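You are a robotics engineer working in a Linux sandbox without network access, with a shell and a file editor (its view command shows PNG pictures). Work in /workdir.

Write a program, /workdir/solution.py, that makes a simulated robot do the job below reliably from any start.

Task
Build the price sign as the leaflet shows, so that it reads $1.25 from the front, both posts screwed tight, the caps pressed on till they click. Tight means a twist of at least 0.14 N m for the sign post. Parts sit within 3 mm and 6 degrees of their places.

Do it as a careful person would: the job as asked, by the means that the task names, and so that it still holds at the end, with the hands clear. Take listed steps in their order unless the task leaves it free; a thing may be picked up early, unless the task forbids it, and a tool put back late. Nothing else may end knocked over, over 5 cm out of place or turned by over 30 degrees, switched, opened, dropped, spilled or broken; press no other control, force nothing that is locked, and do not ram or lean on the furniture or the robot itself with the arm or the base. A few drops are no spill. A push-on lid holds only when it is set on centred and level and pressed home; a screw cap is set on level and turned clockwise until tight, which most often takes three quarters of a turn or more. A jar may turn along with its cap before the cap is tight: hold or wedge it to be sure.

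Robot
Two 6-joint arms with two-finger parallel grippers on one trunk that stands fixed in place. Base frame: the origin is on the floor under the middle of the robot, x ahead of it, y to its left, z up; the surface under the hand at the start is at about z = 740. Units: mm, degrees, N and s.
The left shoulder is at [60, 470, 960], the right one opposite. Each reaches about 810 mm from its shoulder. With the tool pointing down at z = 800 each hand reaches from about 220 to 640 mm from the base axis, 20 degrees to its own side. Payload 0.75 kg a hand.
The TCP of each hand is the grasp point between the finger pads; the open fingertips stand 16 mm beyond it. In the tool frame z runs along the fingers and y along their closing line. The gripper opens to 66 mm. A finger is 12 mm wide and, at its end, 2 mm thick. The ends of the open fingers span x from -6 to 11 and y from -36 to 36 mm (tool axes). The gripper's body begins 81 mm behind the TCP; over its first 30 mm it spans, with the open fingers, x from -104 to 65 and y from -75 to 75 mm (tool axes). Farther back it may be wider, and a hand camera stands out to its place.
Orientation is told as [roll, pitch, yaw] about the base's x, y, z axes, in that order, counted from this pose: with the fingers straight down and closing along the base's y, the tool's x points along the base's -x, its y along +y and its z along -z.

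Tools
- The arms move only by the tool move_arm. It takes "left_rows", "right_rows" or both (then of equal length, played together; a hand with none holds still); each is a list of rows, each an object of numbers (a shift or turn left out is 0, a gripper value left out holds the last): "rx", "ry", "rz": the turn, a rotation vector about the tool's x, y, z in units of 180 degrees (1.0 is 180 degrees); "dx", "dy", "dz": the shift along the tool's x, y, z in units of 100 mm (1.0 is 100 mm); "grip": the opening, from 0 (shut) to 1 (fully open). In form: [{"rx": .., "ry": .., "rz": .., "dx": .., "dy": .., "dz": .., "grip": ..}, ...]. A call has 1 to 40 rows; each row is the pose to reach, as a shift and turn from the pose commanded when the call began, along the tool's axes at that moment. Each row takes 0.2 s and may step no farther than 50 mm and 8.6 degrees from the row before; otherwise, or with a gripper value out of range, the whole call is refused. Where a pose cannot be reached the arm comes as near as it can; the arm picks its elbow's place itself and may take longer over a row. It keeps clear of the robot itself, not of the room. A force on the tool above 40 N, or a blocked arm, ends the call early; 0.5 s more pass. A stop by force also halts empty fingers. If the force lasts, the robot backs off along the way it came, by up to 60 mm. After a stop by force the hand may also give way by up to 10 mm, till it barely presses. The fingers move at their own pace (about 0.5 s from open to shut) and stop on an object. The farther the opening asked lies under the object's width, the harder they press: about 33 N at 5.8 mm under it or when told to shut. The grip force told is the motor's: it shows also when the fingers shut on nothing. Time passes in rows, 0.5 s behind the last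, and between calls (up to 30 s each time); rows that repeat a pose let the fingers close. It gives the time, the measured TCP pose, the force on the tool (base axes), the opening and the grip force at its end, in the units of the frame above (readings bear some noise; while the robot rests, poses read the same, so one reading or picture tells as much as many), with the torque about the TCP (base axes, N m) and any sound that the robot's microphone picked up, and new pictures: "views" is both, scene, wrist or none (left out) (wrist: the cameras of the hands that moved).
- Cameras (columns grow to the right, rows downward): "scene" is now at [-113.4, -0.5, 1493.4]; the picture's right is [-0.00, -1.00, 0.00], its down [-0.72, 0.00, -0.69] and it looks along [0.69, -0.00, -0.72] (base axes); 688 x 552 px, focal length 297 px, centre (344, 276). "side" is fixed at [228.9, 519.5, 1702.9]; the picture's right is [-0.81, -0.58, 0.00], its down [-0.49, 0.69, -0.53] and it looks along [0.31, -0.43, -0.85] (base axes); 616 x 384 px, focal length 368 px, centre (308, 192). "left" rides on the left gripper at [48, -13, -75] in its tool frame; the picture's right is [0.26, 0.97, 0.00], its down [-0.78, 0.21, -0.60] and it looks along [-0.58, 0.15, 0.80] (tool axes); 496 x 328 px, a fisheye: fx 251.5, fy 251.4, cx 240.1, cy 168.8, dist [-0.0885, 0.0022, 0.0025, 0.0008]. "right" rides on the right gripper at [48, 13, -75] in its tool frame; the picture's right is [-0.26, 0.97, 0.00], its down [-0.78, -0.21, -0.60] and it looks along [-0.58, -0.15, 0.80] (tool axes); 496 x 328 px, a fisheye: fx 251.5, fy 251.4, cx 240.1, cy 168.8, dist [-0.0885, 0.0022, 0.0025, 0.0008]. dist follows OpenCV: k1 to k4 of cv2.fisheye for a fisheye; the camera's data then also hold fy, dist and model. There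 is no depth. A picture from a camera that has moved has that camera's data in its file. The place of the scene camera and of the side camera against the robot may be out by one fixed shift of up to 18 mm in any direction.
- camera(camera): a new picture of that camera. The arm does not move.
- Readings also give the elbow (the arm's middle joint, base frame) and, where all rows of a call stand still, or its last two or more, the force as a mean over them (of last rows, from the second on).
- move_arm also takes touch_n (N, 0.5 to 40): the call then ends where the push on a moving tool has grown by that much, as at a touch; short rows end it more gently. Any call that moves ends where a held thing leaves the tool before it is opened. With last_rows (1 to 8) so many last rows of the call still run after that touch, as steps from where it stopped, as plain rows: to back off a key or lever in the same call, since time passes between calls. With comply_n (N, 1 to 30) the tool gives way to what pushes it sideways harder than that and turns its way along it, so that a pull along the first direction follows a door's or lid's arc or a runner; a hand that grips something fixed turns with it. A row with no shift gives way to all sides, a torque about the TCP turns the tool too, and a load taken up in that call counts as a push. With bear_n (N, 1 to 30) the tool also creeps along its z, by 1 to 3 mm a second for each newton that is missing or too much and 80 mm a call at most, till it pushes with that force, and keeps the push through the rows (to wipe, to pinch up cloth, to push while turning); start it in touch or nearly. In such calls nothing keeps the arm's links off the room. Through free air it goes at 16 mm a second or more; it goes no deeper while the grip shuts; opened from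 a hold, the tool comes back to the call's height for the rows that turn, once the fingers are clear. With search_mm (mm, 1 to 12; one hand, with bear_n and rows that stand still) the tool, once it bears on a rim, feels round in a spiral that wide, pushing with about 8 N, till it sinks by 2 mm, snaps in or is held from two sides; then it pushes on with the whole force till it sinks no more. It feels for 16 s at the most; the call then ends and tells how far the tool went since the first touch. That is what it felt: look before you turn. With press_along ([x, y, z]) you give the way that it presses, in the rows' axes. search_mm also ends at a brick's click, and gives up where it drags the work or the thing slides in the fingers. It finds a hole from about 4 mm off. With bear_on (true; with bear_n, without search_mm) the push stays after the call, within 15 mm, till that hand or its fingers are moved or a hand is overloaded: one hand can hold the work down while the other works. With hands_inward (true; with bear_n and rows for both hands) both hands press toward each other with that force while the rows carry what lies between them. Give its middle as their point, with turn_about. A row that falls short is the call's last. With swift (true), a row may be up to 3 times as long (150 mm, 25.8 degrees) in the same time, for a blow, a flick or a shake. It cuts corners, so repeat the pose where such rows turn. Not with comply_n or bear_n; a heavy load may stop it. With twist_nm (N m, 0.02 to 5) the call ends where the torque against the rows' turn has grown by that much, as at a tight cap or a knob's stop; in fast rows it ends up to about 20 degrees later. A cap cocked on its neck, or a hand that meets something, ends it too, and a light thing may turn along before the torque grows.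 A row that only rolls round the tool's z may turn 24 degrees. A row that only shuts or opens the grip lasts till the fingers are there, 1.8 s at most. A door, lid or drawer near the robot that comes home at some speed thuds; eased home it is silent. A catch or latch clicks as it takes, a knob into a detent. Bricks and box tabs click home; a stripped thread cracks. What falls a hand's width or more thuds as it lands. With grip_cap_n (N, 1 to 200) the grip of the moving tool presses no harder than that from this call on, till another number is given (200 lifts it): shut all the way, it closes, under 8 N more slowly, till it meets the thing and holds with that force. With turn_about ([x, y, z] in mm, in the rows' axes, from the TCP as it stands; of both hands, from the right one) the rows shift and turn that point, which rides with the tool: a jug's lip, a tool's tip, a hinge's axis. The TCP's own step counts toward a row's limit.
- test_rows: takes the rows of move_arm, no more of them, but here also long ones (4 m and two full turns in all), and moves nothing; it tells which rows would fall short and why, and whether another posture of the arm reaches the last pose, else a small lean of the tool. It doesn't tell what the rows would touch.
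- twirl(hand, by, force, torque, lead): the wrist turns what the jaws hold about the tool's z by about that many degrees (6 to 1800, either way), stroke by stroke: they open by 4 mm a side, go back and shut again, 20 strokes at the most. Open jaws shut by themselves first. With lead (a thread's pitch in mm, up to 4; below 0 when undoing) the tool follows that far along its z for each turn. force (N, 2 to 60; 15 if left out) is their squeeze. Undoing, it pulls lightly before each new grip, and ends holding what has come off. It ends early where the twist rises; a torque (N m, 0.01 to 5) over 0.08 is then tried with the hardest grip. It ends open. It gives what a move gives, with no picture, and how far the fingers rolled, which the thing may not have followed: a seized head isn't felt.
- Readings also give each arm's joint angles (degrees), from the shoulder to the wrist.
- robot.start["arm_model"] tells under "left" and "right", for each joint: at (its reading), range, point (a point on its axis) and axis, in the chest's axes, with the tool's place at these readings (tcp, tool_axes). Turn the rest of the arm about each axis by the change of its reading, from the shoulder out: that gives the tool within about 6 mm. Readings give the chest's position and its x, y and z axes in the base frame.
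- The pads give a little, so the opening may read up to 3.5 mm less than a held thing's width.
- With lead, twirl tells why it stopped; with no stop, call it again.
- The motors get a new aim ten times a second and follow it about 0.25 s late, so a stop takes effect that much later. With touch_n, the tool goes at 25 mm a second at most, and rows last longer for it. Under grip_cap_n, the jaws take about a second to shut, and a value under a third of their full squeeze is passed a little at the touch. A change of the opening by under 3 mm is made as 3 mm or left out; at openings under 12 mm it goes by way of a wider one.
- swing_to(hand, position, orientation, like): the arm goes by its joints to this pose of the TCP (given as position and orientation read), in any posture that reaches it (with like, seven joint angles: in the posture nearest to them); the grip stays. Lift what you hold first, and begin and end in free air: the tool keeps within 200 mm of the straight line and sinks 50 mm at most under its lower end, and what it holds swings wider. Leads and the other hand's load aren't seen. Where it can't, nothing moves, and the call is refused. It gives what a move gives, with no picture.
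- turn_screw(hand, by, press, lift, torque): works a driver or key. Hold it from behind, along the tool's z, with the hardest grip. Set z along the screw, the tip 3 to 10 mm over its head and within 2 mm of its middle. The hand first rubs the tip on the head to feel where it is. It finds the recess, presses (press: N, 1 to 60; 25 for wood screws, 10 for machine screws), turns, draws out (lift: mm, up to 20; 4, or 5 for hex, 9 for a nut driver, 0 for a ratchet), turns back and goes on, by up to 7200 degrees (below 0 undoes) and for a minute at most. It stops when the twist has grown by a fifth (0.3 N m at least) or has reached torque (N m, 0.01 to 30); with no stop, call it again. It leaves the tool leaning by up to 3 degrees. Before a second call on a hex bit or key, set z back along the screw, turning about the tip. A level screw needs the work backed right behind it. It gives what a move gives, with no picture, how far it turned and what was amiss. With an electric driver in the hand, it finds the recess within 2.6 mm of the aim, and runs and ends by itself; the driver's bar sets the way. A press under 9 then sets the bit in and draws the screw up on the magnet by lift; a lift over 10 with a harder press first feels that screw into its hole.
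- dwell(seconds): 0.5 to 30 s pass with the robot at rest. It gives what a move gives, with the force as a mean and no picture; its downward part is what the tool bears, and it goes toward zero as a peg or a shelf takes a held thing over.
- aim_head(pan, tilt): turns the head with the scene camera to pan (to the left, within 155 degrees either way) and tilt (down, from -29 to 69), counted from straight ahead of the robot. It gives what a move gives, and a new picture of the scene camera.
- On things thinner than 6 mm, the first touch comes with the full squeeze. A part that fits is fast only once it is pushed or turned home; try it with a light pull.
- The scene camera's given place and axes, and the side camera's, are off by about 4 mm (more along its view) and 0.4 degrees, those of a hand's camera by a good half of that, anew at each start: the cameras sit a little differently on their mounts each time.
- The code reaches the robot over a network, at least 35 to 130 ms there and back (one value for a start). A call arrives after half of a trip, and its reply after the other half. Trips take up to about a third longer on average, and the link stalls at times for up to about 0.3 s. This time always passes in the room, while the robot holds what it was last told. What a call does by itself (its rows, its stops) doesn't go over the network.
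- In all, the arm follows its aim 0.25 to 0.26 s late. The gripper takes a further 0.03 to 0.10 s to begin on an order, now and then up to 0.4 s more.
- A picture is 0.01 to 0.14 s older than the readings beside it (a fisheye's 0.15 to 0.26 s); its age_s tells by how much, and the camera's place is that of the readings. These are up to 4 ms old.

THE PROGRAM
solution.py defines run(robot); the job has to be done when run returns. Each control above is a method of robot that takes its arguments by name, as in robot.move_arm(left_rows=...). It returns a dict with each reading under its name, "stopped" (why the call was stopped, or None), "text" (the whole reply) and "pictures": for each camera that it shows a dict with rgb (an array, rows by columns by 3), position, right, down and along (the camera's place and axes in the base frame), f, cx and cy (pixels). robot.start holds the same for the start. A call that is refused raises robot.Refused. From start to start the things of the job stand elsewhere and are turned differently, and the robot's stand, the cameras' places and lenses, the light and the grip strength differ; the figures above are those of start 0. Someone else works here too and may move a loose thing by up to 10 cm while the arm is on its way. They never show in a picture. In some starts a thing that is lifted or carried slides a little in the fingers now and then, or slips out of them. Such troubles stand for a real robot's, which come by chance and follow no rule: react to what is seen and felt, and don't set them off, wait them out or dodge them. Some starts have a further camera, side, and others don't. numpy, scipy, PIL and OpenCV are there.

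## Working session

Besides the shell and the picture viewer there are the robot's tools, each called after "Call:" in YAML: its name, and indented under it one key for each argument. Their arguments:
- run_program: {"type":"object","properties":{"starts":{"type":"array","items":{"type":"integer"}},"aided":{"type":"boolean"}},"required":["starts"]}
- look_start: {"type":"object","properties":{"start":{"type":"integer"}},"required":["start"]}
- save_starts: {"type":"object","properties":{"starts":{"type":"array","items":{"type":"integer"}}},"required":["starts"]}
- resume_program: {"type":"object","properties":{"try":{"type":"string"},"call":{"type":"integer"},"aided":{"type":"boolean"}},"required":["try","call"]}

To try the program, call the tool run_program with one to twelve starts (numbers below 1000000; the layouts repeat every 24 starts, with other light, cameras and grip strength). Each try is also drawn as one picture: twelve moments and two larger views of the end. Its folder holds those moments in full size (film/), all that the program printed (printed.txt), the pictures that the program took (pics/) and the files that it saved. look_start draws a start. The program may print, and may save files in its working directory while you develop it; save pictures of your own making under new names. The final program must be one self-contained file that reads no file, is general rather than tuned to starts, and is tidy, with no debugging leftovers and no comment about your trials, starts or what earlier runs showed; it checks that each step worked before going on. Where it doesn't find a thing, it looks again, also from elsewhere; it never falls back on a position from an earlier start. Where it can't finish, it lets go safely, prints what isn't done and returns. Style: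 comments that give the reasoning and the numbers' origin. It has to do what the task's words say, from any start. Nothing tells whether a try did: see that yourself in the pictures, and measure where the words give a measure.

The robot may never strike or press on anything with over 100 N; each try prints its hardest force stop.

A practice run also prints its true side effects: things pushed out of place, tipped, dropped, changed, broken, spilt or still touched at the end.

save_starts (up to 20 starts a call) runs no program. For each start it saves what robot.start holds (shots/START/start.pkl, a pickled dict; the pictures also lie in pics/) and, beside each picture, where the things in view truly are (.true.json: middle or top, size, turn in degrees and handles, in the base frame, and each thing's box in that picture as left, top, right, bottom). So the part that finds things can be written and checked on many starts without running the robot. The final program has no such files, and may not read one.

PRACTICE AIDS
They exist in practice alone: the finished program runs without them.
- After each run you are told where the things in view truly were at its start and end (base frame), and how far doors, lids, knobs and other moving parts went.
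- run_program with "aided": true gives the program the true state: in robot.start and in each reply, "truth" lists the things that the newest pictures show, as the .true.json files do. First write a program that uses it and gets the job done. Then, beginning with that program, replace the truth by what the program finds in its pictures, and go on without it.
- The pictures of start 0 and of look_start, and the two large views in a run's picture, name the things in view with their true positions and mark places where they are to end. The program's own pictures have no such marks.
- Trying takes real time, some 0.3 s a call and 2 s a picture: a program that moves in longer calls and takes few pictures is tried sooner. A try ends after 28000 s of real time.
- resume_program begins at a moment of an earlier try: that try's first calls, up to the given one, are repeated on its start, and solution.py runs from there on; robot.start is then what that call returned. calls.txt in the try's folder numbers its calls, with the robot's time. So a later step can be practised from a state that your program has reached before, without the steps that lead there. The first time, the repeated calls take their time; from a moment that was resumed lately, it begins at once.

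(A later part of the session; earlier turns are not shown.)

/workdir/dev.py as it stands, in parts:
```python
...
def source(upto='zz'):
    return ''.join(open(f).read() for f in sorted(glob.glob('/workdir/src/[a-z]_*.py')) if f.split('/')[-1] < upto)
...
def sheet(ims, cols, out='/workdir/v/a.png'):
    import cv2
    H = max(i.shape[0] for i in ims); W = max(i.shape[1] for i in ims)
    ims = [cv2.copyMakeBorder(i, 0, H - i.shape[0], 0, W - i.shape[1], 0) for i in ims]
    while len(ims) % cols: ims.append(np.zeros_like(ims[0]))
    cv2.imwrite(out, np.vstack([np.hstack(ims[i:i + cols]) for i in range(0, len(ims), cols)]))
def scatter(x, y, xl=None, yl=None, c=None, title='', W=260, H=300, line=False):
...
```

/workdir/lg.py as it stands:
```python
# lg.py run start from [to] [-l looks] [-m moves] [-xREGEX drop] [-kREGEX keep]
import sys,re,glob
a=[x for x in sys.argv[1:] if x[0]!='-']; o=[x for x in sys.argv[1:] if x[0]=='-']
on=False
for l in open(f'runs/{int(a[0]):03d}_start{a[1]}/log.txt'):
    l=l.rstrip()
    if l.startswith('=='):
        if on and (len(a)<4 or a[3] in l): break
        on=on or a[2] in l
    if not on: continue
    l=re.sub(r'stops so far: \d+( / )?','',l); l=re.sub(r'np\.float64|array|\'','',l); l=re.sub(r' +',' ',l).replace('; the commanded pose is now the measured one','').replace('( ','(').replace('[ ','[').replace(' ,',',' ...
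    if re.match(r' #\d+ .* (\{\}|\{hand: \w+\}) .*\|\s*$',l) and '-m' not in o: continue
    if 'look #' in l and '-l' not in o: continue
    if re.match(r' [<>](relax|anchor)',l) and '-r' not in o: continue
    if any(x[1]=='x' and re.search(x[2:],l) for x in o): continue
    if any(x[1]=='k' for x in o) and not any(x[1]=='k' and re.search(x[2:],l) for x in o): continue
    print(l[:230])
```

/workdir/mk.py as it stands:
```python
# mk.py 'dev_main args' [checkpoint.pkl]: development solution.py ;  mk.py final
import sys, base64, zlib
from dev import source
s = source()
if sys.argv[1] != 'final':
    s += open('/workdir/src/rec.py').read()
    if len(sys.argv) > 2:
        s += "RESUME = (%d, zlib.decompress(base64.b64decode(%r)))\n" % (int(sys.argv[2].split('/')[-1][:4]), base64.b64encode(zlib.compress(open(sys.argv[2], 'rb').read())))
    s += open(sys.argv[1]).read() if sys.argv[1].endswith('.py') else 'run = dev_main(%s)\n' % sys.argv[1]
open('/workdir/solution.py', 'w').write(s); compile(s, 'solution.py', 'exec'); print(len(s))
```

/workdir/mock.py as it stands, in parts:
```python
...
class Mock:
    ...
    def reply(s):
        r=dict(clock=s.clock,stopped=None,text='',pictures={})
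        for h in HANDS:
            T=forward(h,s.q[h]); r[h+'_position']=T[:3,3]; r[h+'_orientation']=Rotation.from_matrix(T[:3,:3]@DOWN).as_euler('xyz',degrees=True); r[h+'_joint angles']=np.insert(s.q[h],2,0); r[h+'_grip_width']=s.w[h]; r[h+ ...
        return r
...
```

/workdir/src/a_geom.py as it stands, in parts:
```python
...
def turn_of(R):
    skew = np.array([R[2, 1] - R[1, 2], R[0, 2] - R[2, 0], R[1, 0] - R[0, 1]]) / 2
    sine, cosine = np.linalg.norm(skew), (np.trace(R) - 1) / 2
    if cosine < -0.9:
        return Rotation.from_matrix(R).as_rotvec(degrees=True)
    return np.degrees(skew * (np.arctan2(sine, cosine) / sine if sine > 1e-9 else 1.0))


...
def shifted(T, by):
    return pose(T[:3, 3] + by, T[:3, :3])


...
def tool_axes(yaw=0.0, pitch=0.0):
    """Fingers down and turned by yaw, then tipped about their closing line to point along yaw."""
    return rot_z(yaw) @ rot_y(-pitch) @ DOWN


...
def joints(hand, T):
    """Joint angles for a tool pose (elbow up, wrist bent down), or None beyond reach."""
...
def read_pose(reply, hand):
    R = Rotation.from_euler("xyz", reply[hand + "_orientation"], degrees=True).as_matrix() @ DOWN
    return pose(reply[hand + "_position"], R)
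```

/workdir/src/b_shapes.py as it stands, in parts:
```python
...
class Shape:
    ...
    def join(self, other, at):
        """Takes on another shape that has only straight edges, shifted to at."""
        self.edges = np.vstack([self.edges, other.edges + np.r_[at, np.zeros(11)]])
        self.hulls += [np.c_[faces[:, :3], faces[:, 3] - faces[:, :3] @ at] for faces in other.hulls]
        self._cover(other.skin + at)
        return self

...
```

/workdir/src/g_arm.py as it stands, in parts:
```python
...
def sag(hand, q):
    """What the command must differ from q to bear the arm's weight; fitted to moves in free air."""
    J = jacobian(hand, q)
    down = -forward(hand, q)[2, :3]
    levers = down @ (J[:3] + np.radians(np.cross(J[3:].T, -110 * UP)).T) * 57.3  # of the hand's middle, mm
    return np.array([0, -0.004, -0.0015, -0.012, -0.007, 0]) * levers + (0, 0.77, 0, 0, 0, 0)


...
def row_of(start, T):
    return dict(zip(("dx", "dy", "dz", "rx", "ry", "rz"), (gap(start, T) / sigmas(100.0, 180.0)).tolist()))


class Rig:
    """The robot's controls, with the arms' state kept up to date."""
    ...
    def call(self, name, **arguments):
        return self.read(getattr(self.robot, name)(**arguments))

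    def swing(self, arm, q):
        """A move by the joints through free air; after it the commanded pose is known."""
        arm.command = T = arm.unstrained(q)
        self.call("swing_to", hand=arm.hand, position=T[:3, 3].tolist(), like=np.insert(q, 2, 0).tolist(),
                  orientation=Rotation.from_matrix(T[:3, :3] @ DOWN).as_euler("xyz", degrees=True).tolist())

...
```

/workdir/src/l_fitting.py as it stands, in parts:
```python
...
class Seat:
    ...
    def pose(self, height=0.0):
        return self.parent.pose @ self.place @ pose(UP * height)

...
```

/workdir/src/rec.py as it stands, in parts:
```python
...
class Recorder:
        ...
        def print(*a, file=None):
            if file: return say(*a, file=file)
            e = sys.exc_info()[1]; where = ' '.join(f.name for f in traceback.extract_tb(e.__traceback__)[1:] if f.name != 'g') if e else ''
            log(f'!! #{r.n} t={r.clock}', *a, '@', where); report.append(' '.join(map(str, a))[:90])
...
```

View /workdir/v/a.png

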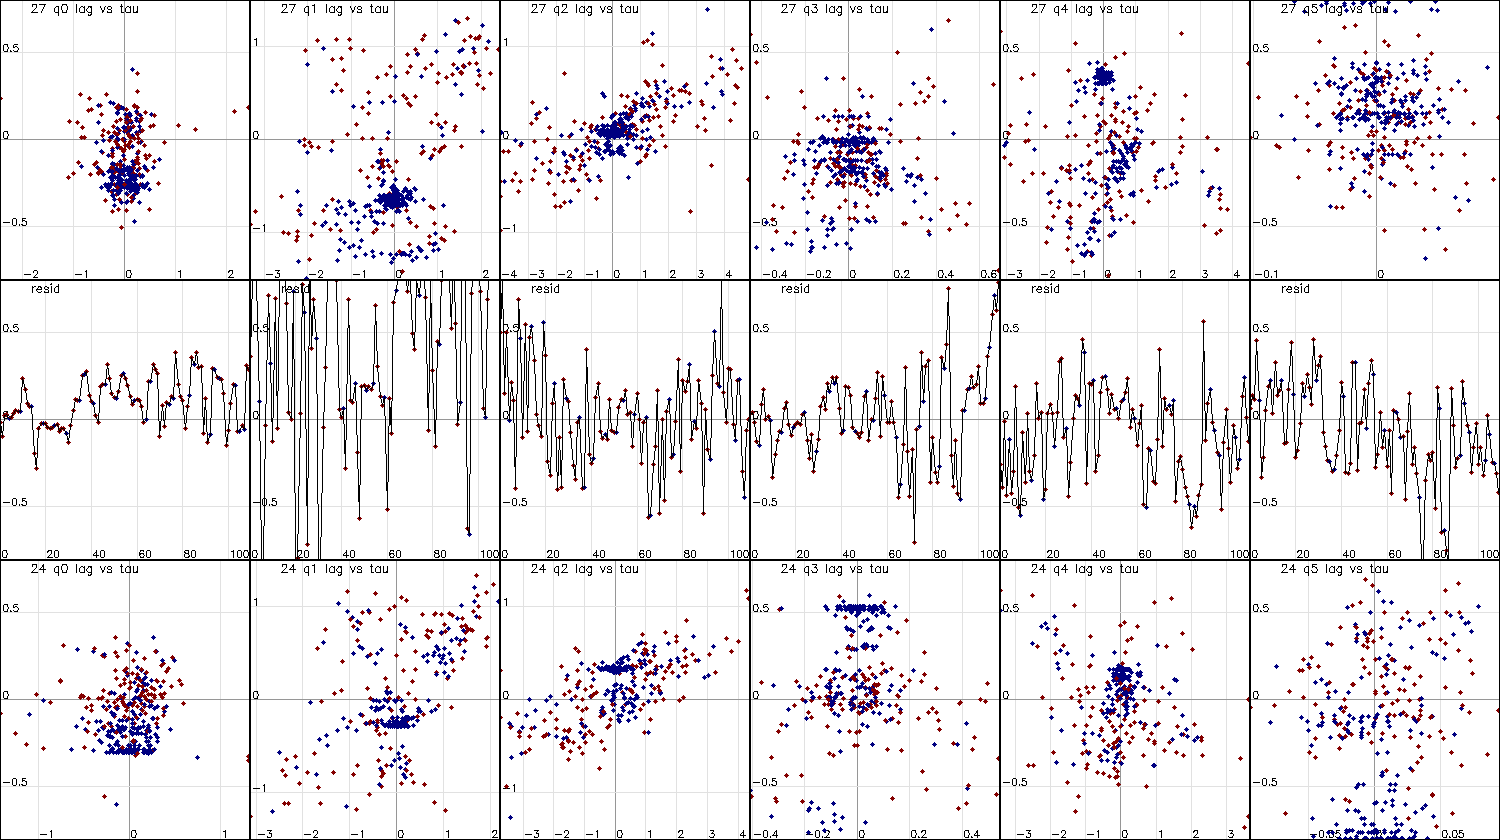

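```bash
cd /workdir; python lg.py 16 41 "tile '5'" "grooved" | cut -c1-130 | grep -v "^ check_hold.* 2[12]\.[0-9]* " | head -70
```

```text
== the tile 5 #516 t=793.5 cpu=125
 >take #516 t=793.5 (right, tile, ([0., 0., 66.]), 90, 32, est [586.4 -159.4 779.1] true@516 [588.0, -162.0, 780.0] yaw -90.0 tilt
 <clasp #526 t=807.5 (tile, 35.0, 33.1)
 <take #529 t=810.2 (35.0, [0.11 0.10 0.62 0.80 0.09 -0.32])
 <watch #531 t=817.7 (([-34.1, 120.08, 103.58]), ([0.19, -0.74, -0.64]))
 >enter #535 t=822.5 right tile 14.0 6
 check_hold #538 [0.90 0.45 20.27 -0.39 -0.08 -0.59] sd [0.19 0.17 0.18] F [0.8, 1.4, 4.2] w 35.0
 slide #539 [0.83 0.83 19.56 -0.11 3.82 -0.10] sd F [8.7, 15.7, -1.1] w 35.0
 slide #540 [0.66 0.91 18.94 0.19 3.89 -0.03] sd F [8.7, 16.0, -2.5] w 35.0
 slide #541 [-0.68 0.22 16.82 0.07 4.17 0.27] sd F [-0.7, 0.7, 3.9] w 35.0
 slide #542 [-2.46 1.50 13.66 0.45 4.26 0.66] sd F [-0.6, 3.0, 11.7] w 35.0
 check_hold #545 [-2.31 0.46 13.58 -0.34 4.21 0.42] sd [0.19 0.22 0.18] F [0.5, 2.5, 10.1] w 35.0
 slide #546 [1.10 -2.07 21.04 -0.32 3.88 0.09] sd F [4.6, 8.6, -3.8] w 35.0
 slide #550 [0.10 2.22 20.12 0.43 4.06 0.07] sd F [-6.4, -10.5, 0.5] w 35.0
 slide #551 [-0.20 -1.72 15.19 -0.19 3.76 0.21] sd F [2.3, 3.2, 3.4] w 35.0
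 slide #552 [-0.58 0.16 18.17 0.02 3.72 0.03] sd F [-6.2, -12.8, -0.3] w 35.0
 slide #553 [-1.51 1.15 13.40 0.50 3.72 0.49] sd F [0.2, 0.6, 9.9] w 35.0
 check_hold #556 [-1.23 0.66 13.29 -0.11 3.61 0.44] sd [0.18 0.25 0.18] F [0.3, 2.1, 10.5] w 35.0
 slide #557 [0.58 -1.65 21.36 -0.28 3.98 0.06] sd F [4.7, 9.9, -4.4] w 35.0
 slide #561 [1.01 1.30 19.92 0.08 3.95 -0.19] sd F [-6.6, -11.0, 1.4] w 35.0
 slide #562 [-0.61 -0.99 15.55 -0.08 3.89 0.38] sd F [-0.9, 0.2, 2.0] w 35.0
 slide #563 [-0.49 -1.92 15.07 -0.28 3.89 0.27] sd F [-5.0, -6.5, 0.3] w 35.0
 slide #564 [-2.20 0.39 12.55 0.52 4.16 0.35] sd F [-0.6, 1.7, 9.2] w 34.8
 check_hold #567 [-2.22 0.60 12.41 0.28 4.12 0.26] sd [0.18 0.28 0.18] F [-1.5, 1.6, 9.1] w 34.8
 slide #568 [0.84 0.55 23.76 0.05 3.97 0.00] sd F [-0.8, -0.3, -6.6] w 35.0
 check_hold #571 [0.90 0.76 24.64 0.20 4.04 0.03] sd [0.18 0.17 0.17] F [-0.2, 1.4, -6.2] w 35.0
 slide #572 [0.41 -1.09 18.80 -0.07 4.08 -0.31] sd F [-0.7, -2.7, 1.6] w 35.0
 slide #573 [-0.68 -1.61 16.91 -0.30 3.87 0.13] sd F [-6.6, -10.9, 0.5] w 35.0
 slide #574 [-0.98 0.25 17.98 -0.10 3.94 0.09] sd F [-7.0, -12.5, 1.1] w 35.0
 slide #575 [-2.13 3.71 15.40 0.81 4.14 0.22] sd F [-0.6, -1.1, 9.1] w 35.0
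 check_hold #578 [-2.08 2.21 15.22 -0.71 4.13 0.51] sd [0.18 0.17 0.17] F [-1.2, -0.5, 9.3] w 35.0
 slide #579 [-0.71 3.52 24.24 0.33 4.14 0.16] sd F [8.0, 14.2, -2.6] w 35.0
 check_hold #582 [-1.42 2.56 25.01 0.23 4.24 0.24] sd [0.18 0.17 0.17] F [8.5, 13.8, -2.2] w 35.0
 slide #583 [-0.52 1.75 18.48 0.26 4.06 0.20] sd F [1.5, 1.5, 2.9] w 35.0
 slide #584 [-0.20 1.20 17.50 0.17 3.97 0.13] sd F [0.3, -0.1, 2.9] w 35.0
 slide #585 [-0.48 -0.55 15.84 -0.34 4.00 0.11] sd F [-3.3, -5.8, 0.9] w 35.0
 slide #586 [-1.69 2.42 14.15 0.55 4.03 -0.28] sd F [-0.6, 0.5, 8.7] w 35.0
 check_hold #589 [-1.93 0.89 13.76 -1.04 4.01 -0.13] sd [0.18 0.20 0.16] F [0.1, -0.1, 9.3] w 34.8
 slide #590 [-1.76 1.13 24.78 -0.01 4.40 -0.23] sd F [7.3, 14.3, -1.4] w 35.0
 check_hold #593 [-1.54 0.32 24.82 -0.05 4.39 -0.18] sd [0.18 0.17 0.16] F [7.7, 14.1, -3.1] w 35.0
 slide #594 [1.56 -1.26 20.06 0.04 4.15 -0.75] sd F [1.7, 1.7, 3.2] w 35.0
 slide #595 [0.59 -0.43 18.39 0.09 3.95 -0.22] sd F [-4.7, -8.6, 1.9] w 35.0
 slide #596 [0.17 -0.01 16.54 0.08 4.04 -0.03] sd F [-5.9, -9.7, 0.9] w 34.8
 slide #597 [-1.43 1.15 12.22 0.48 3.85 0.25] sd F [-0.9, 1.7, 9.6] w 34.8
 check_hold #600 [-1.79 0.59 12.07 0.17 3.90 0.25] sd [0.18 0.28 0.18] F [-1.0, 0.4, 9.9] w 34.8
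 slide #601 [-0.19 -0.22 23.64 -0.02 3.92 0.03] sd F [0.6, 3.7, -4.5] w 34.8
 check_hold #604 [0.09 0.20 24.41 0.01 4.05 0.18] sd [0.17 0.17 0.16] F [2.1, 4.6, -4.6] w 34.8
 slide #605 [0.29 0.36 19.30 -0.01 3.96 0.21] sd F [1.4, 2.3, 3.0] w 34.8
 slide #606 [-0.93 3.01 15.04 0.78 3.81 0.57] sd F [0.4, -0.4, 10.3] w 34.8
 check_hold #609 [-1.01 1.64 14.84 -0.50 3.80 0.94] sd [0.17 0.18 0.16] F [-1.3, -0.2, 10.6] w 34.8
 slide #610 [-0.14 1.93 24.76 0.15 3.97 0.62] sd F [6.8, 11.7, -3.2] w 34.8
 check_hold #613 [-0.14 1.82 25.33 0.17 4.05 0.73] sd [0.18 0.17 0.16] F [6.8, 11.6, -4.7] w 34.8
 slide #614 [-0.11 1.22 15.52 -0.09 3.70 -0.38] sd F [-1.9, -5.1, 1.2] w 34.8
 slide #615 [-1.78 0.88 19.37 -0.00 4.09 -0.12] sd F [6.4, 11.8, -4.4] w 34.8
 slide #616 [-1.32 0.33 18.38 -0.00 3.93 -0.16] sd F [7.5, 14.1, -2.7] w 34.8
 slide #617 [-1.77 2.67 13.81 1.01 3.92 0.24] sd F [-1.0, 0.8, 7.4] w 34.8
 check_hold #620 [-1.75 -0.26 11.98 -1.19 4.00 0.37] sd [0.17 0.28 0.16] F [0.4, 3.3, 5.7] w 34.8
 slide #621 [-0.12 1.87 22.80 0.14 4.22 -0.37] sd F [7.3, 13.2, -4.1] w 34.8
 check_hold #624 [-0.52 1.42 23.03 0.51 4.06 -0.07] sd [0.17 0.17 0.16] F [7.7, 12.5, -3.6] w 34.8
 slide #625 [0.26 -0.68 18.28 0.12 4.15 -0.00] sd F [0.6, 2.5, 2.3] w 34.8
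 slide #626 [0.92 0.01 18.00 0.01 3.96 -0.01] sd F [-5.9, -11.4, 0.3] w 34.8
 slide #627 [-0.57 3.00 15.26 0.95 3.99 0.44] sd F [-0.3, 0.2, 9.9] w 34.8
 check_hold #630 [-0.74 1.96 15.25 -0.03 4.01 0.68] sd [0.17 0.17 0.15] F [-1.3, -0.6, 10.3] w 34.8
 slide #631 [2.44 -1.12 22.75 0.08 4.03 -0.26] sd F [7.1, 12.7, -3.3] w 34.8
 slide #635 [0.69 -1.24 18.51 0.06 3.77 -0.38] sd F [-5.6, -11.0, 1.0] w 34.8
 slide #636 [-1.48 -1.10 17.65 -0.15 4.02 -0.15] sd F [-5.3, -10.8, 1.1] w 34.8
 slide #637 [-3.64 1.39 17.28 0.25 4.30 0.27] sd F [-5.5, -8.7, 1.1] w 34.8
 slide #638 [-4.58 3.07 14.52 1.10 4.05 0.53] sd F [0.1, 0.2, 7.7] w 34.8
 check_hold #641 [-4.50 0.58 13.82 -0.80 4.03 0.68] sd [0.17 0.22 0.15] F [0.9, 2.2, 7.0] w 34.8
 slide #642 [-1.26 0.72 23.86 0.43 3.96 0.09] sd F [6.5, 13.4, -3.1] w 34.8
```

```bash
cd /workdir; cat > t37.py <<'E'
from dev import *; exec(source())
D=pickle.load(open('mv16.pkl','rb')); s,h,a,b=int(sys.argv[1]),sys.argv[2],int(sys.argv[3]),int(sys.argv[4])
for m in D[s]:
    if m['h']==h and a<=m['n']<=b:
        dc=m['C'][-1]-m['C'][0]; dq=m['q1']-m['q0']; lag=m['C'][-1]-m['q1']-sag(h,m['q1'])
        print(m['n'],m['rows'],'%.1f'%(m['t1']-m['t0']),' | '.join('%5.2f %5.2f %5.2f'%(dc[j],dq[j],lag[j]) for j in range(5)))
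print(m['q1'])
E
python t37.py 41 right 535 575
```

```text
535 10 3.7  0.00 -0.01 -0.08 |  5.81  4.04  0.81 |  7.02  7.00  0.76 | -1.82 -1.85  0.35 | -9.75 -9.93  0.10
536 0 1.1  0.00  0.00 -0.09 |  0.00 -0.01  0.82 |  0.00  0.09  0.67 |  0.00 -0.02  0.37 |  0.00 -0.08  0.18
539 6 2.9 -2.13 -1.80 -0.42 | -3.40 -1.23 -1.37 |  3.30  2.67  1.30 |  6.00  5.65  0.65 | -4.08 -3.46 -0.42
540 1 0.8  0.00  0.01 -0.43 | -0.02 -0.18 -1.21 |  0.39  0.58  1.11 | -0.10 -0.09  0.64 | -0.47 -0.71 -0.18
541 1 0.9  0.00 -0.04 -0.39 |  2.13  0.09  0.83 |  0.15  0.24  1.02 |  0.09  0.62  0.10 | -0.19 -0.35 -0.01
542 5 1.6  0.00  0.08 -0.46 |  0.62  0.27  1.18 |  0.56  0.30  1.28 | -0.48  0.07 -0.45 | -1.08 -0.99 -0.10
543 0 1.1  0.00  0.02 -0.49 |  0.00 -0.03  1.21 |  0.00  0.11  1.17 |  0.00 -0.10 -0.35 |  0.00 -0.17  0.08
546 3 2.7  0.05 -0.05 -0.39 | -3.43 -1.17 -1.06 |  0.13  0.62  0.68 | -0.11 -0.61  0.15 |  0.79  0.69  0.18
547 0 1.1  0.00 -0.01 -0.38 |  0.00 -0.04 -1.02 |  0.00  0.01  0.67 |  0.00  0.01  0.14 |  0.00  0.03  0.15
550 1 2.5 -0.00  0.00 -0.38 |  2.22  0.45  0.75 | -1.18 -0.33 -0.18 | -0.12 -0.27  0.30 | -0.72 -0.84  0.27
551 1 0.8  0.00  0.17 -0.55 |  0.00  0.07  0.68 |  1.49  0.60  0.70 | -0.00 -0.16  0.46 |  0.31  0.01  0.57
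552 1 0.9  0.12  0.07 -0.51 | -0.00  0.07  0.62 | -1.32 -0.64  0.02 | -0.09 -0.29  0.67 | -0.08  0.42  0.08
553 5 1.6 -0.11  0.03 -0.65 |  0.77  0.23  1.16 |  1.89  0.73  1.17 | -0.11 -0.11  0.67 | -1.56 -1.46 -0.01
554 0 1.1  0.00 -0.01 -0.65 |  0.00 -0.02  1.18 |  0.00  0.10  1.07 |  0.00  0.04  0.63 |  0.00 -0.18  0.17
557 3 2.3  0.04 -0.22 -0.38 | -3.38 -1.09 -1.12 | -0.10  0.33  0.65 |  0.06  0.52  0.17 |  1.01  0.85  0.33
558 0 1.2  0.00 -0.01 -0.37 |  0.00 -0.05 -1.07 |  0.00  0.03  0.62 |  0.00 -0.09  0.26 |  0.00  0.03  0.30
561 2 2.4  0.00  0.04 -0.41 |  2.27  0.58  0.63 | -0.93 -0.56  0.26 | -0.34 -0.59  0.52 | -0.56 -0.14 -0.12
562 1 1.1  0.00  0.12 -0.53 |  0.00  0.04  0.59 |  1.34  0.75  0.85 |  0.12  0.26  0.36 | -0.31 -0.71  0.29
563 1 0.8  0.09  0.01 -0.45 | -0.00 -0.01  0.60 | -1.00  0.04 -0.19 | -0.18  0.00  0.18 | -0.00  0.17  0.11
564 4 1.6 -0.12  0.08 -0.65 |  0.73  0.13  1.20 |  1.49  0.61  0.68 | -0.30 -0.31  0.19 | -1.23 -1.59  0.48
565 0 1.1  0.00  0.04 -0.68 |  0.00  0.02  1.19 |  0.00 -0.04  0.72 |  0.00 -0.21  0.40 |  0.00  0.06  0.42
568 3 2.5  0.04 -0.23 -0.41 | -3.21 -0.79 -1.23 | -1.51 -0.93  0.14 |  0.24  0.29  0.36 |  1.82  1.95  0.29
569 0 1.2  0.00 -0.02 -0.40 |  0.00  0.02 -1.25 |  0.00 -0.17  0.31 |  0.00  0.10  0.26 |  0.00  0.12  0.17
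572 2 2.5  0.51  0.13 -0.02 |  2.43  0.27  0.91 |  0.79  0.58  0.52 | -0.27 -0.37  0.36 | -0.44 -0.53  0.26
573 1 0.8 -0.03  0.10 -0.14 |  0.20  0.28  0.82 | -1.03 -0.24 -0.27 | -0.00  0.17  0.19 | -0.00  0.19  0.07
574 1 0.8 -0.00 -0.02 -0.12 | -0.01  0.16  0.66 |  0.03 -0.42  0.18 | -0.03  0.00  0.16 | -0.31  0.05 -0.29
575 5 1.7  0.00  0.02 -0.14 |  0.73  0.27  1.13 |  1.51  0.42  1.27 | -0.31 -0.38  0.22 | -1.40 -1.61 -0.07
[ 11.41 -28.91 121.72   0.24  87.34  11.3 ]
```

```bash
cd /workdir; cat > t38.py <<'E'
from dev import *; exec(source())
D=pickle.load(open('mv16.pkl','rb'))
A=[m for s in D for m in D[s] if m['w']>36.5 and not m['opt'].get('twist_nm')]
def rms(x): return np.sqrt(np.mean(np.square(x))) if len(x) else np.nan
for m in A: m['dc']=np.abs(m['C']-m['C'][0]).max(0); m['dq']=m['q1']-m['q0']
still=[m for m in A if m['rows'] and m['dc'].max()<1e-3 and m['grip'] is not None and m['grip']>0.99]
print('same-pose rows',len(still),np.array([rms([m['dq'][j] for m in still]) for j in range(6)]))
none=[m for m in A if not m['rows']]
print('no rows',len(none),np.array([rms([m['dq'][j] for m in none]) for j in range(6)]))
for lo,hi in ((1,1),(2,3),(4,8),(9,40)):
    sm=[m for m in A if lo<=m['rows']<=hi and m['dc'].max()>0.1]
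    print(lo,hi,[(len(x),round(rms(x),2),round(np.median(np.abs(x)),2)) for j in range(6) for x in [[m['dq'][j] for m in sm if m['dc'][j]<0.04]]])
for m in still[:25]: print(m['n'],m['h'],m['dq'],m['F'])
E
python t38.py 2>&1 | sed 's/np.float64//g'
```

```text
same-pose rows 47 [0.07 0.15 0.23 0.16 0.26 0.19]
no rows 7629 [2.24 2.09 2.11 0.07 0.34 2.24]
1 1 [(273, (0.05), (0.02)), (169, (0.1), (0.03)), (133, (0.15), (0.07)), (150, (0.16), (0.04)), (148, (0.18), (0.09)), (116, (0.22), (0.08))]
2 3 [(53, (0.04), (0.01)), (21, (0.07), (0.05)), (15, (0.2), (0.07)), (29, (0.11), (0.04)), (6, (0.15), (0.09)), (13, (0.31), (0.09))]
4 8 [(140, (0.07), (0.03)), (1, (0.01), (0.01)), (14, (0.17), (0.09)), (142, (0.13), (0.07)), (4, (0.06), (0.04)), (98, (0.18), (0.08))]
9 40 [(120, (0.06), (0.02)), (101, (0.06), (0.03)), (100, (0.19), (0.07)), (149, (0.13), (0.09)), (101, (0.23), (0.16)), (13, (0.18), (0.12))]
79 left [-0.01 -0.02  0.02 -0.    0.   -0.01] [ 1.9 -2.7  0.4]
102 left [-0.    0.01 -0.06  0.09  0.12 -0.06] [-1.9  2.4 -0.6]
767 left [0. 0. 0. 0. 0. 0.] [-2.4  2.9 -2.5]
839 left [ 0.01 -0.03 -0.06  0.1   0.13 -0.02] [-1.5  2.7 -1.1]
82 left [ 0.   -0.04  0.07 -0.61 -0.04  0.61] [ 2.7 -1.7 -0.4]
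101 left [ 0.03  0.03 -0.03 -0.14  0.6   0.04] [-4.7  3.5  0. ]
131 left [ 0.03  0.01 -0.03 -0.    0.03 -0.06] [ 0.9 -2.4  0.8]
64 left [ 0.01 -0.05 -0.11 -0.19  0.03  0.04] [ 1.6 -0.6 -5.7]
90 left [-0.01 -0.09 -0.26 -0.    0.35  0.01] [ 0.8 -2.1 -5.4]
111 right [-0.05 -0.09  0.19  0.46 -0.03 -0.7 ] [2.  4.2 0.5]
132 left [-0.02 -0.04 -0.24  0.01  0.39 -0.12] [-0.6  0.1 -5.3]
46 left [ 0.06 -0.02  0.01 -0.13  0.03  0.14] [-1.2  1.4 -0.8]
67 left [-0.05 -0.04 -0.43  0.12  0.41 -0.06] [ 0.8 -1.6 -5.2]
666 left [ 0.    0.01 -0.13 -0.    0.12 -0.  ] [ 1.4 -2.5 -3.5]
55 left [-0.19 -0.26 -0.02  0.07  0.   -0.11] [ 3.  -7.4 -3.4]
83 left [ 0.28 -0.15 -0.01 -0.19  0.2   0.4 ] [ 0.  -0.3 -5.3]
111 left [ 0.02 -0.16 -0.08 -0.09  0.11  0.08] [ 2.2 -2.4 -4.8]
135 left [-0.03 -0.39  0.05 -0.2  -0.22  0.03] [ 8.4 -7.6 -3.7]
155 left [-0.06 -0.03 -0.13  0.14  0.13 -0.16] [-0.4  0.3 -6. ]
58 left [ 0.   -0.12 -0.36 -0.04  0.12  0.01] [ 4.3 -4.3 -4.2]
327 left [ 0.05 -0.03 -0.38 -0.08  0.48  0.09] [ 0.4  0.  -5. ]
559 left [ 0.   -0.36  0.09 -0.01 -0.09  0.1 ] [ 9.4 -8.3 -1.4]
931 left [-0.    0.44 -0.28 -0.01 -0.02 -0.  ] [ 5.4 -5.9  2.7]
962 left [-0.04 -0.19 -0.59  0.09  0.58 -0.06] [-3.4  3.  -4. ]
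991 left [-0.    0.29 -0.35 -0.    0.06 -0.  ] [ 3.5 -3.7  2.4]
```

```bash
cd /workdir; cat > ex8.py <<'E'
def run(robot):
    r = Recorder(robot); R = Rig(r); L, Q = R.left, R.right; out = []
    R.swing(L, joints('left', pose((420, 200, 1000), tool_axes(-30)))); R.swing(Q, joints('right', pose((400, -200, 1000), tool_axes(60, 40))))
    def go(tag, *offs):
        rows = {}
        for a in (L, Q):
            Ts = [shifted(a.command, np.array(o, float)) for o in offs]; rows[a.hand + '_rows'] = [row_of(a.command, T) for T in Ts]; a.command = Ts[-1]
        R.call('move_arm', **rows); keep(tag)
    def keep(tag): out.append((tag, r.clock, [(a.q.copy(), joints(a.hand, a.command), read_pose(R.reply, a.hand), a.command, R.reply[a.hand + '_joint angles'], R.reply[a.hand + '_contact_force']) for a in (L, Q)]))
    keep('0')
    for i in range(10): go('same', (0, 0, 0))
    for i in range(4): R.call('dwell', seconds=0.7); keep('dwell')
    for i in range(5): go('same8', *[(0, 0, 0)] * 8)
    for i in range(10): go('fast', (0, 0, 25), (0, 0, 25), (0, 0, 0))
    for i in range(6): go('slow', (0, 0, 25), (0, 0, 25), *[(0, 0, z) for z in (12, 6, 4, 3, 2, 1.5, 1, .5, 0)])
    for i in range(20): go('down', (0, 0, -0.4))
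    for i in range(20): go('side', (0, 0.5, 0))
    for i in range(8): go('tiny', (0, 0.02, 0))
    pickle.dump(out, open('out.pkl', 'wb'))
E
python mk.py ex8.py
```

```text
141499
```

Call:
run_program:
  starts: [41]

```text
start 41: the program ran to its end; ended at 99 s after 85 calls; force stops 0; side effects: none; picture: runs/017_start41/film.png
truly, at the start (base frame, mm): sign base middle [465.0, 43.0, 755.0], turned -77.0 degrees; tile rail middle [525.0, -290.0, 750.0], turned -79.0 degrees; five tile middle [588.0, -162.0, 780.0], turned -90.0 degrees; dollar tile middle [588.0, -266.0, 780.0], turned -90.0 degrees; point tile middle [588.0, -318.0, 780.0], turned -90.0 degrees; two tile middle [653.0, -188.0, 812.0], turned -90.0 degrees; one tile middle [653.0, -292.0, 812.0], turned -90.0 degrees; grooved rail middle [383.0, -227.0, 751.0], turned -57.0 degrees; red header card middle [660.0, 320.0, 786.0], turned -90.0 degrees; white foot card middle [616.0, 320.0, 767.0], turned -90.0 degrees; sign post middle [544.0, 294.0, 813.0], turned 121.0 degrees; sign post middle [538.0, 225.0, 813.0], turned 111.0 degrees; post cap middle [416.0, 313.0, 751.0], turned -178.0 degrees; post cap middle [505.0, 379.0, 751.0], turned -143.0 degrees; divider middle [513.0, -635.0, 773.0], turned 0.0 degrees; divider middle [513.0, -595.0, 773.0], turned 0.0 degrees
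truly, at the end (base frame, mm): sign base middle [465.0, 43.0, 755.0], turned -77.0 degrees; tile rail middle [525.0, -290.0, 750.0], turned -79.0 degrees; five tile middle [588.0, -162.0, 780.0], turned -90.0 degrees; dollar tile middle [588.0, -266.0, 780.0], turned -90.0 degrees; point tile middle [588.0, -318.0, 780.0], turned -90.0 degrees; two tile middle [653.0, -188.0, 812.0], turned -90.0 degrees; one tile middle [653.0, -292.0, 812.0], turned -90.0 degrees; grooved rail middle [383.0, -227.0, 751.0], turned -57.0 degrees; red header card middle [660.0, 320.0, 786.0], turned -90.0 degrees; white foot card middle [616.0, 320.0, 767.0], turned -90.0 degrees; sign post middle [544.0, 294.0, 813.0], turned 121.0 degrees; sign post middle [538.0, 225.0, 813.0], turned 111.0 degrees; post cap middle [416.0, 313.0, 751.0], turned -178.0 degrees; post cap middle [505.0, 379.0, 751.0], turned -143.0 degrees; three tile middle [588.0, -214.0, 780.0], turned -90.0 degrees; seven tile middle [653.0, -240.0, 812.0], turned -90.0 degrees
```

```bash
cd /workdir; cat > t39.py <<'E'
from dev import *; exec(source())
O=pickle.load(open(sys.argv[1]+'/out.pkl','rb')); ims=[]; tags=[o[0] for o in O]; c=np.cumsum([0]+[a!=b for a,b in zip(tags,tags[1:])])%2
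for k in (0,1):
    for j in range(6):
        y=np.array([o[2][k][1][j]-o[2][k][0][j] for o in O]); ims.append(scatter(np.arange(len(O)),y,None,(np.median(y)-1.2,np.median(y)+1.2),c=c,title=f'{k} lag q{j}',line=True,W=500,H=200))
sheet(ims,3)
E
python t39.py runs/017_start41
```

```text
(no output)
```

View /workdir/v/a.png

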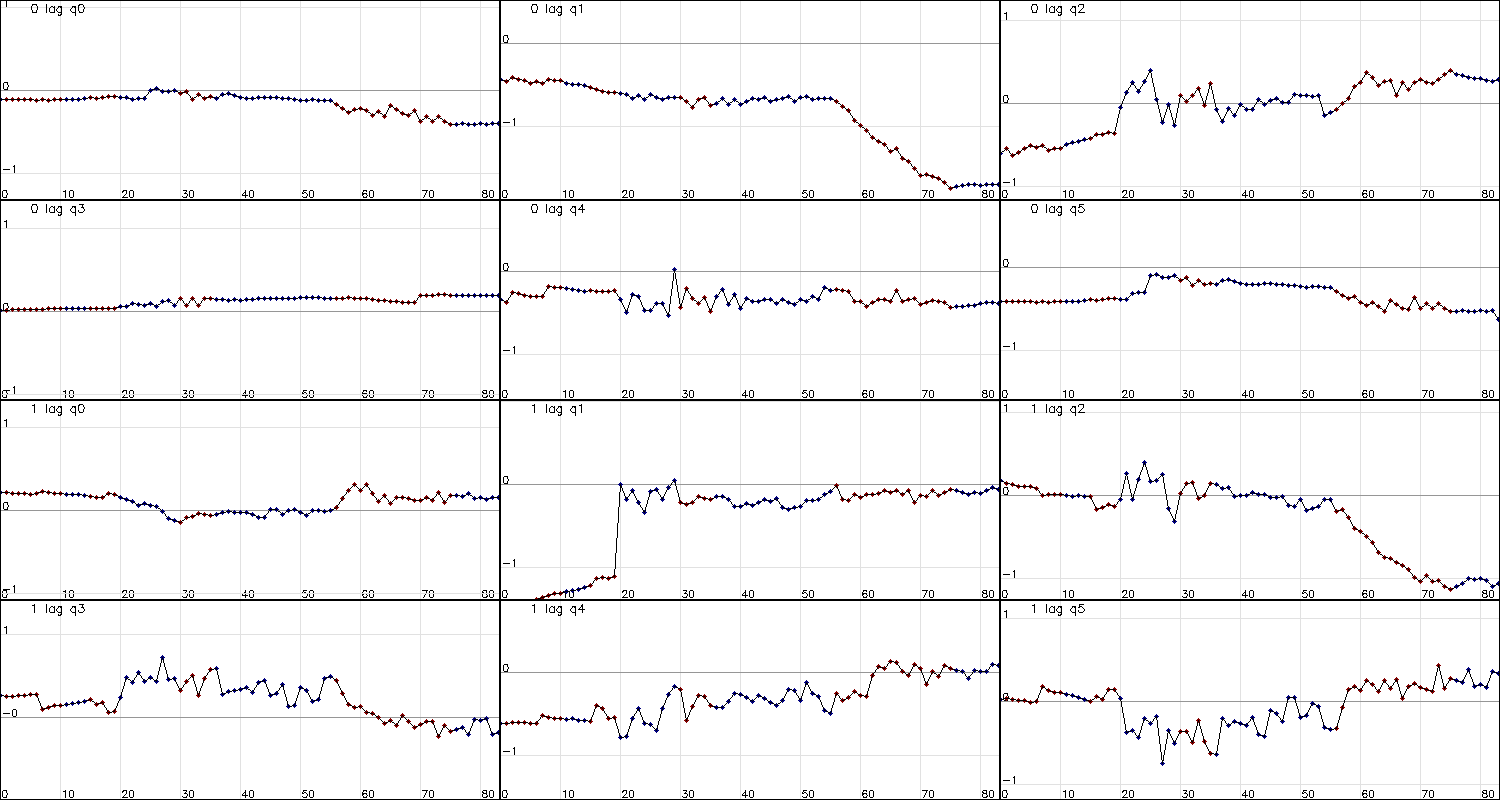

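```bash
cd /workdir; cat > t40.py <<'E'
from dev import *; exec(source())
O=pickle.load(open(sys.argv[1]+'/out.pkl','rb')); ims=[]; tags=[o[0] for o in O]; c=np.cumsum([0]+[a!=b for a,b in zip(tags,tags[1:])])%2
for k in (0,1):
    P=np.array([o[2][k][2][:3,3]-o[2][k][3][:3,3] for o in O]); W=np.array([turn_of(o[2][k][2][:3,:3]@o[2][k][3][:3,:3].T) for o in O]); F=np.array([o[2][k][5] for o in O])
    for j in range(3): ims.append(scatter(np.arange(len(O)),P[:,j],None,(np.median(P[:,j])-6,np.median(P[:,j])+6),c=c,title=f'{k} pos-cmd {"xyz"[j]}',line=True,W=500,H=200))
    for j in range(3): ims.append(scatter(np.arange(len(O)),W[:,j],None,(np.median(W[:,j])-1.2,np.median(W[:,j])+1.2),c=c,title=f'{k} rot {"xyz"[j]}',line=True,W=500,H=200))
sheet(ims,3)
for o in O[18:31]: print(o[0],o[2][0][0],np.delete(o[2][0][4],2),o[2][0][5])
E
python t40.py runs/017_start41
```

```text
same8 [36.95 17.94 76.51 -0.04 85.25  7.25] [37.  18.  76.5 -0.1 85.2  7.2] [-2.2, 1.4, 0.2]
same8 [36.95 17.94 76.53 -0.04 85.24  7.25] [37.  18.  76.5 -0.1 85.2  7.2] [-1.7, 1.4, 0.0]
fast [36.95 17.95 76.21 -0.06 85.35  7.26] [37.  18.  76.2 -0.1 85.4  7.2] [3.4, -2.5, 3.1]
fast [36.96 17.96 76.03 -0.06 85.51  7.26] [37.  18.  76.  -0.1 85.6  7.2] [2.4, -2.8, 4.0]
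fast [36.98 18.01 75.91 -0.1  85.29  7.19] [37.  18.  75.9 -0.1 85.3  7.2] [1.4, -1.8, 2.8]
fast [36.96 17.97 76.02 -0.09 85.31  7.17] [37.  18.  76.  -0.1 85.4  7.2] [1.7, -2.0, 2.2]
fast [36.96 18.02 75.91 -0.08 85.48  7.17] [37.  18.  75.9 -0.1 85.5  7.1] [2.3, -2.2, 3.0]
fast [36.86 17.96 75.77 -0.1  85.48  6.97] [36.9 18.  75.7 -0.1 85.6  7. ] [1.3, -1.3, 3.2]
fast [36.85 18.   76.11 -0.06 85.39  6.95] [36.9 18.  76.1 -0.1 85.5  7. ] [3.5, -3.1, 3.3]
fast [36.88 18.02 76.4  -0.12 85.39  6.99] [36.9 18.  76.4 -0.1 85.4  7. ] [5.5, -3.8, 3.1]
fast [36.88 17.99 76.18 -0.14 85.54  6.99] [36.9 18.  76.1 -0.1 85.6  7. ] [4.5, -3.4, 3.2]
fast [36.87 17.99 76.43 -0.07 84.98  6.97] [36.9 18.  76.4 -0.1 85.1  7. ] [2.5, -0.8, 2.9]
slow [36.91 18.   76.07 -0.16 85.44  7.02] [36.9 18.  76.1 -0.1 85.4  7. ] [1.1, -0.3, 3.2]
```

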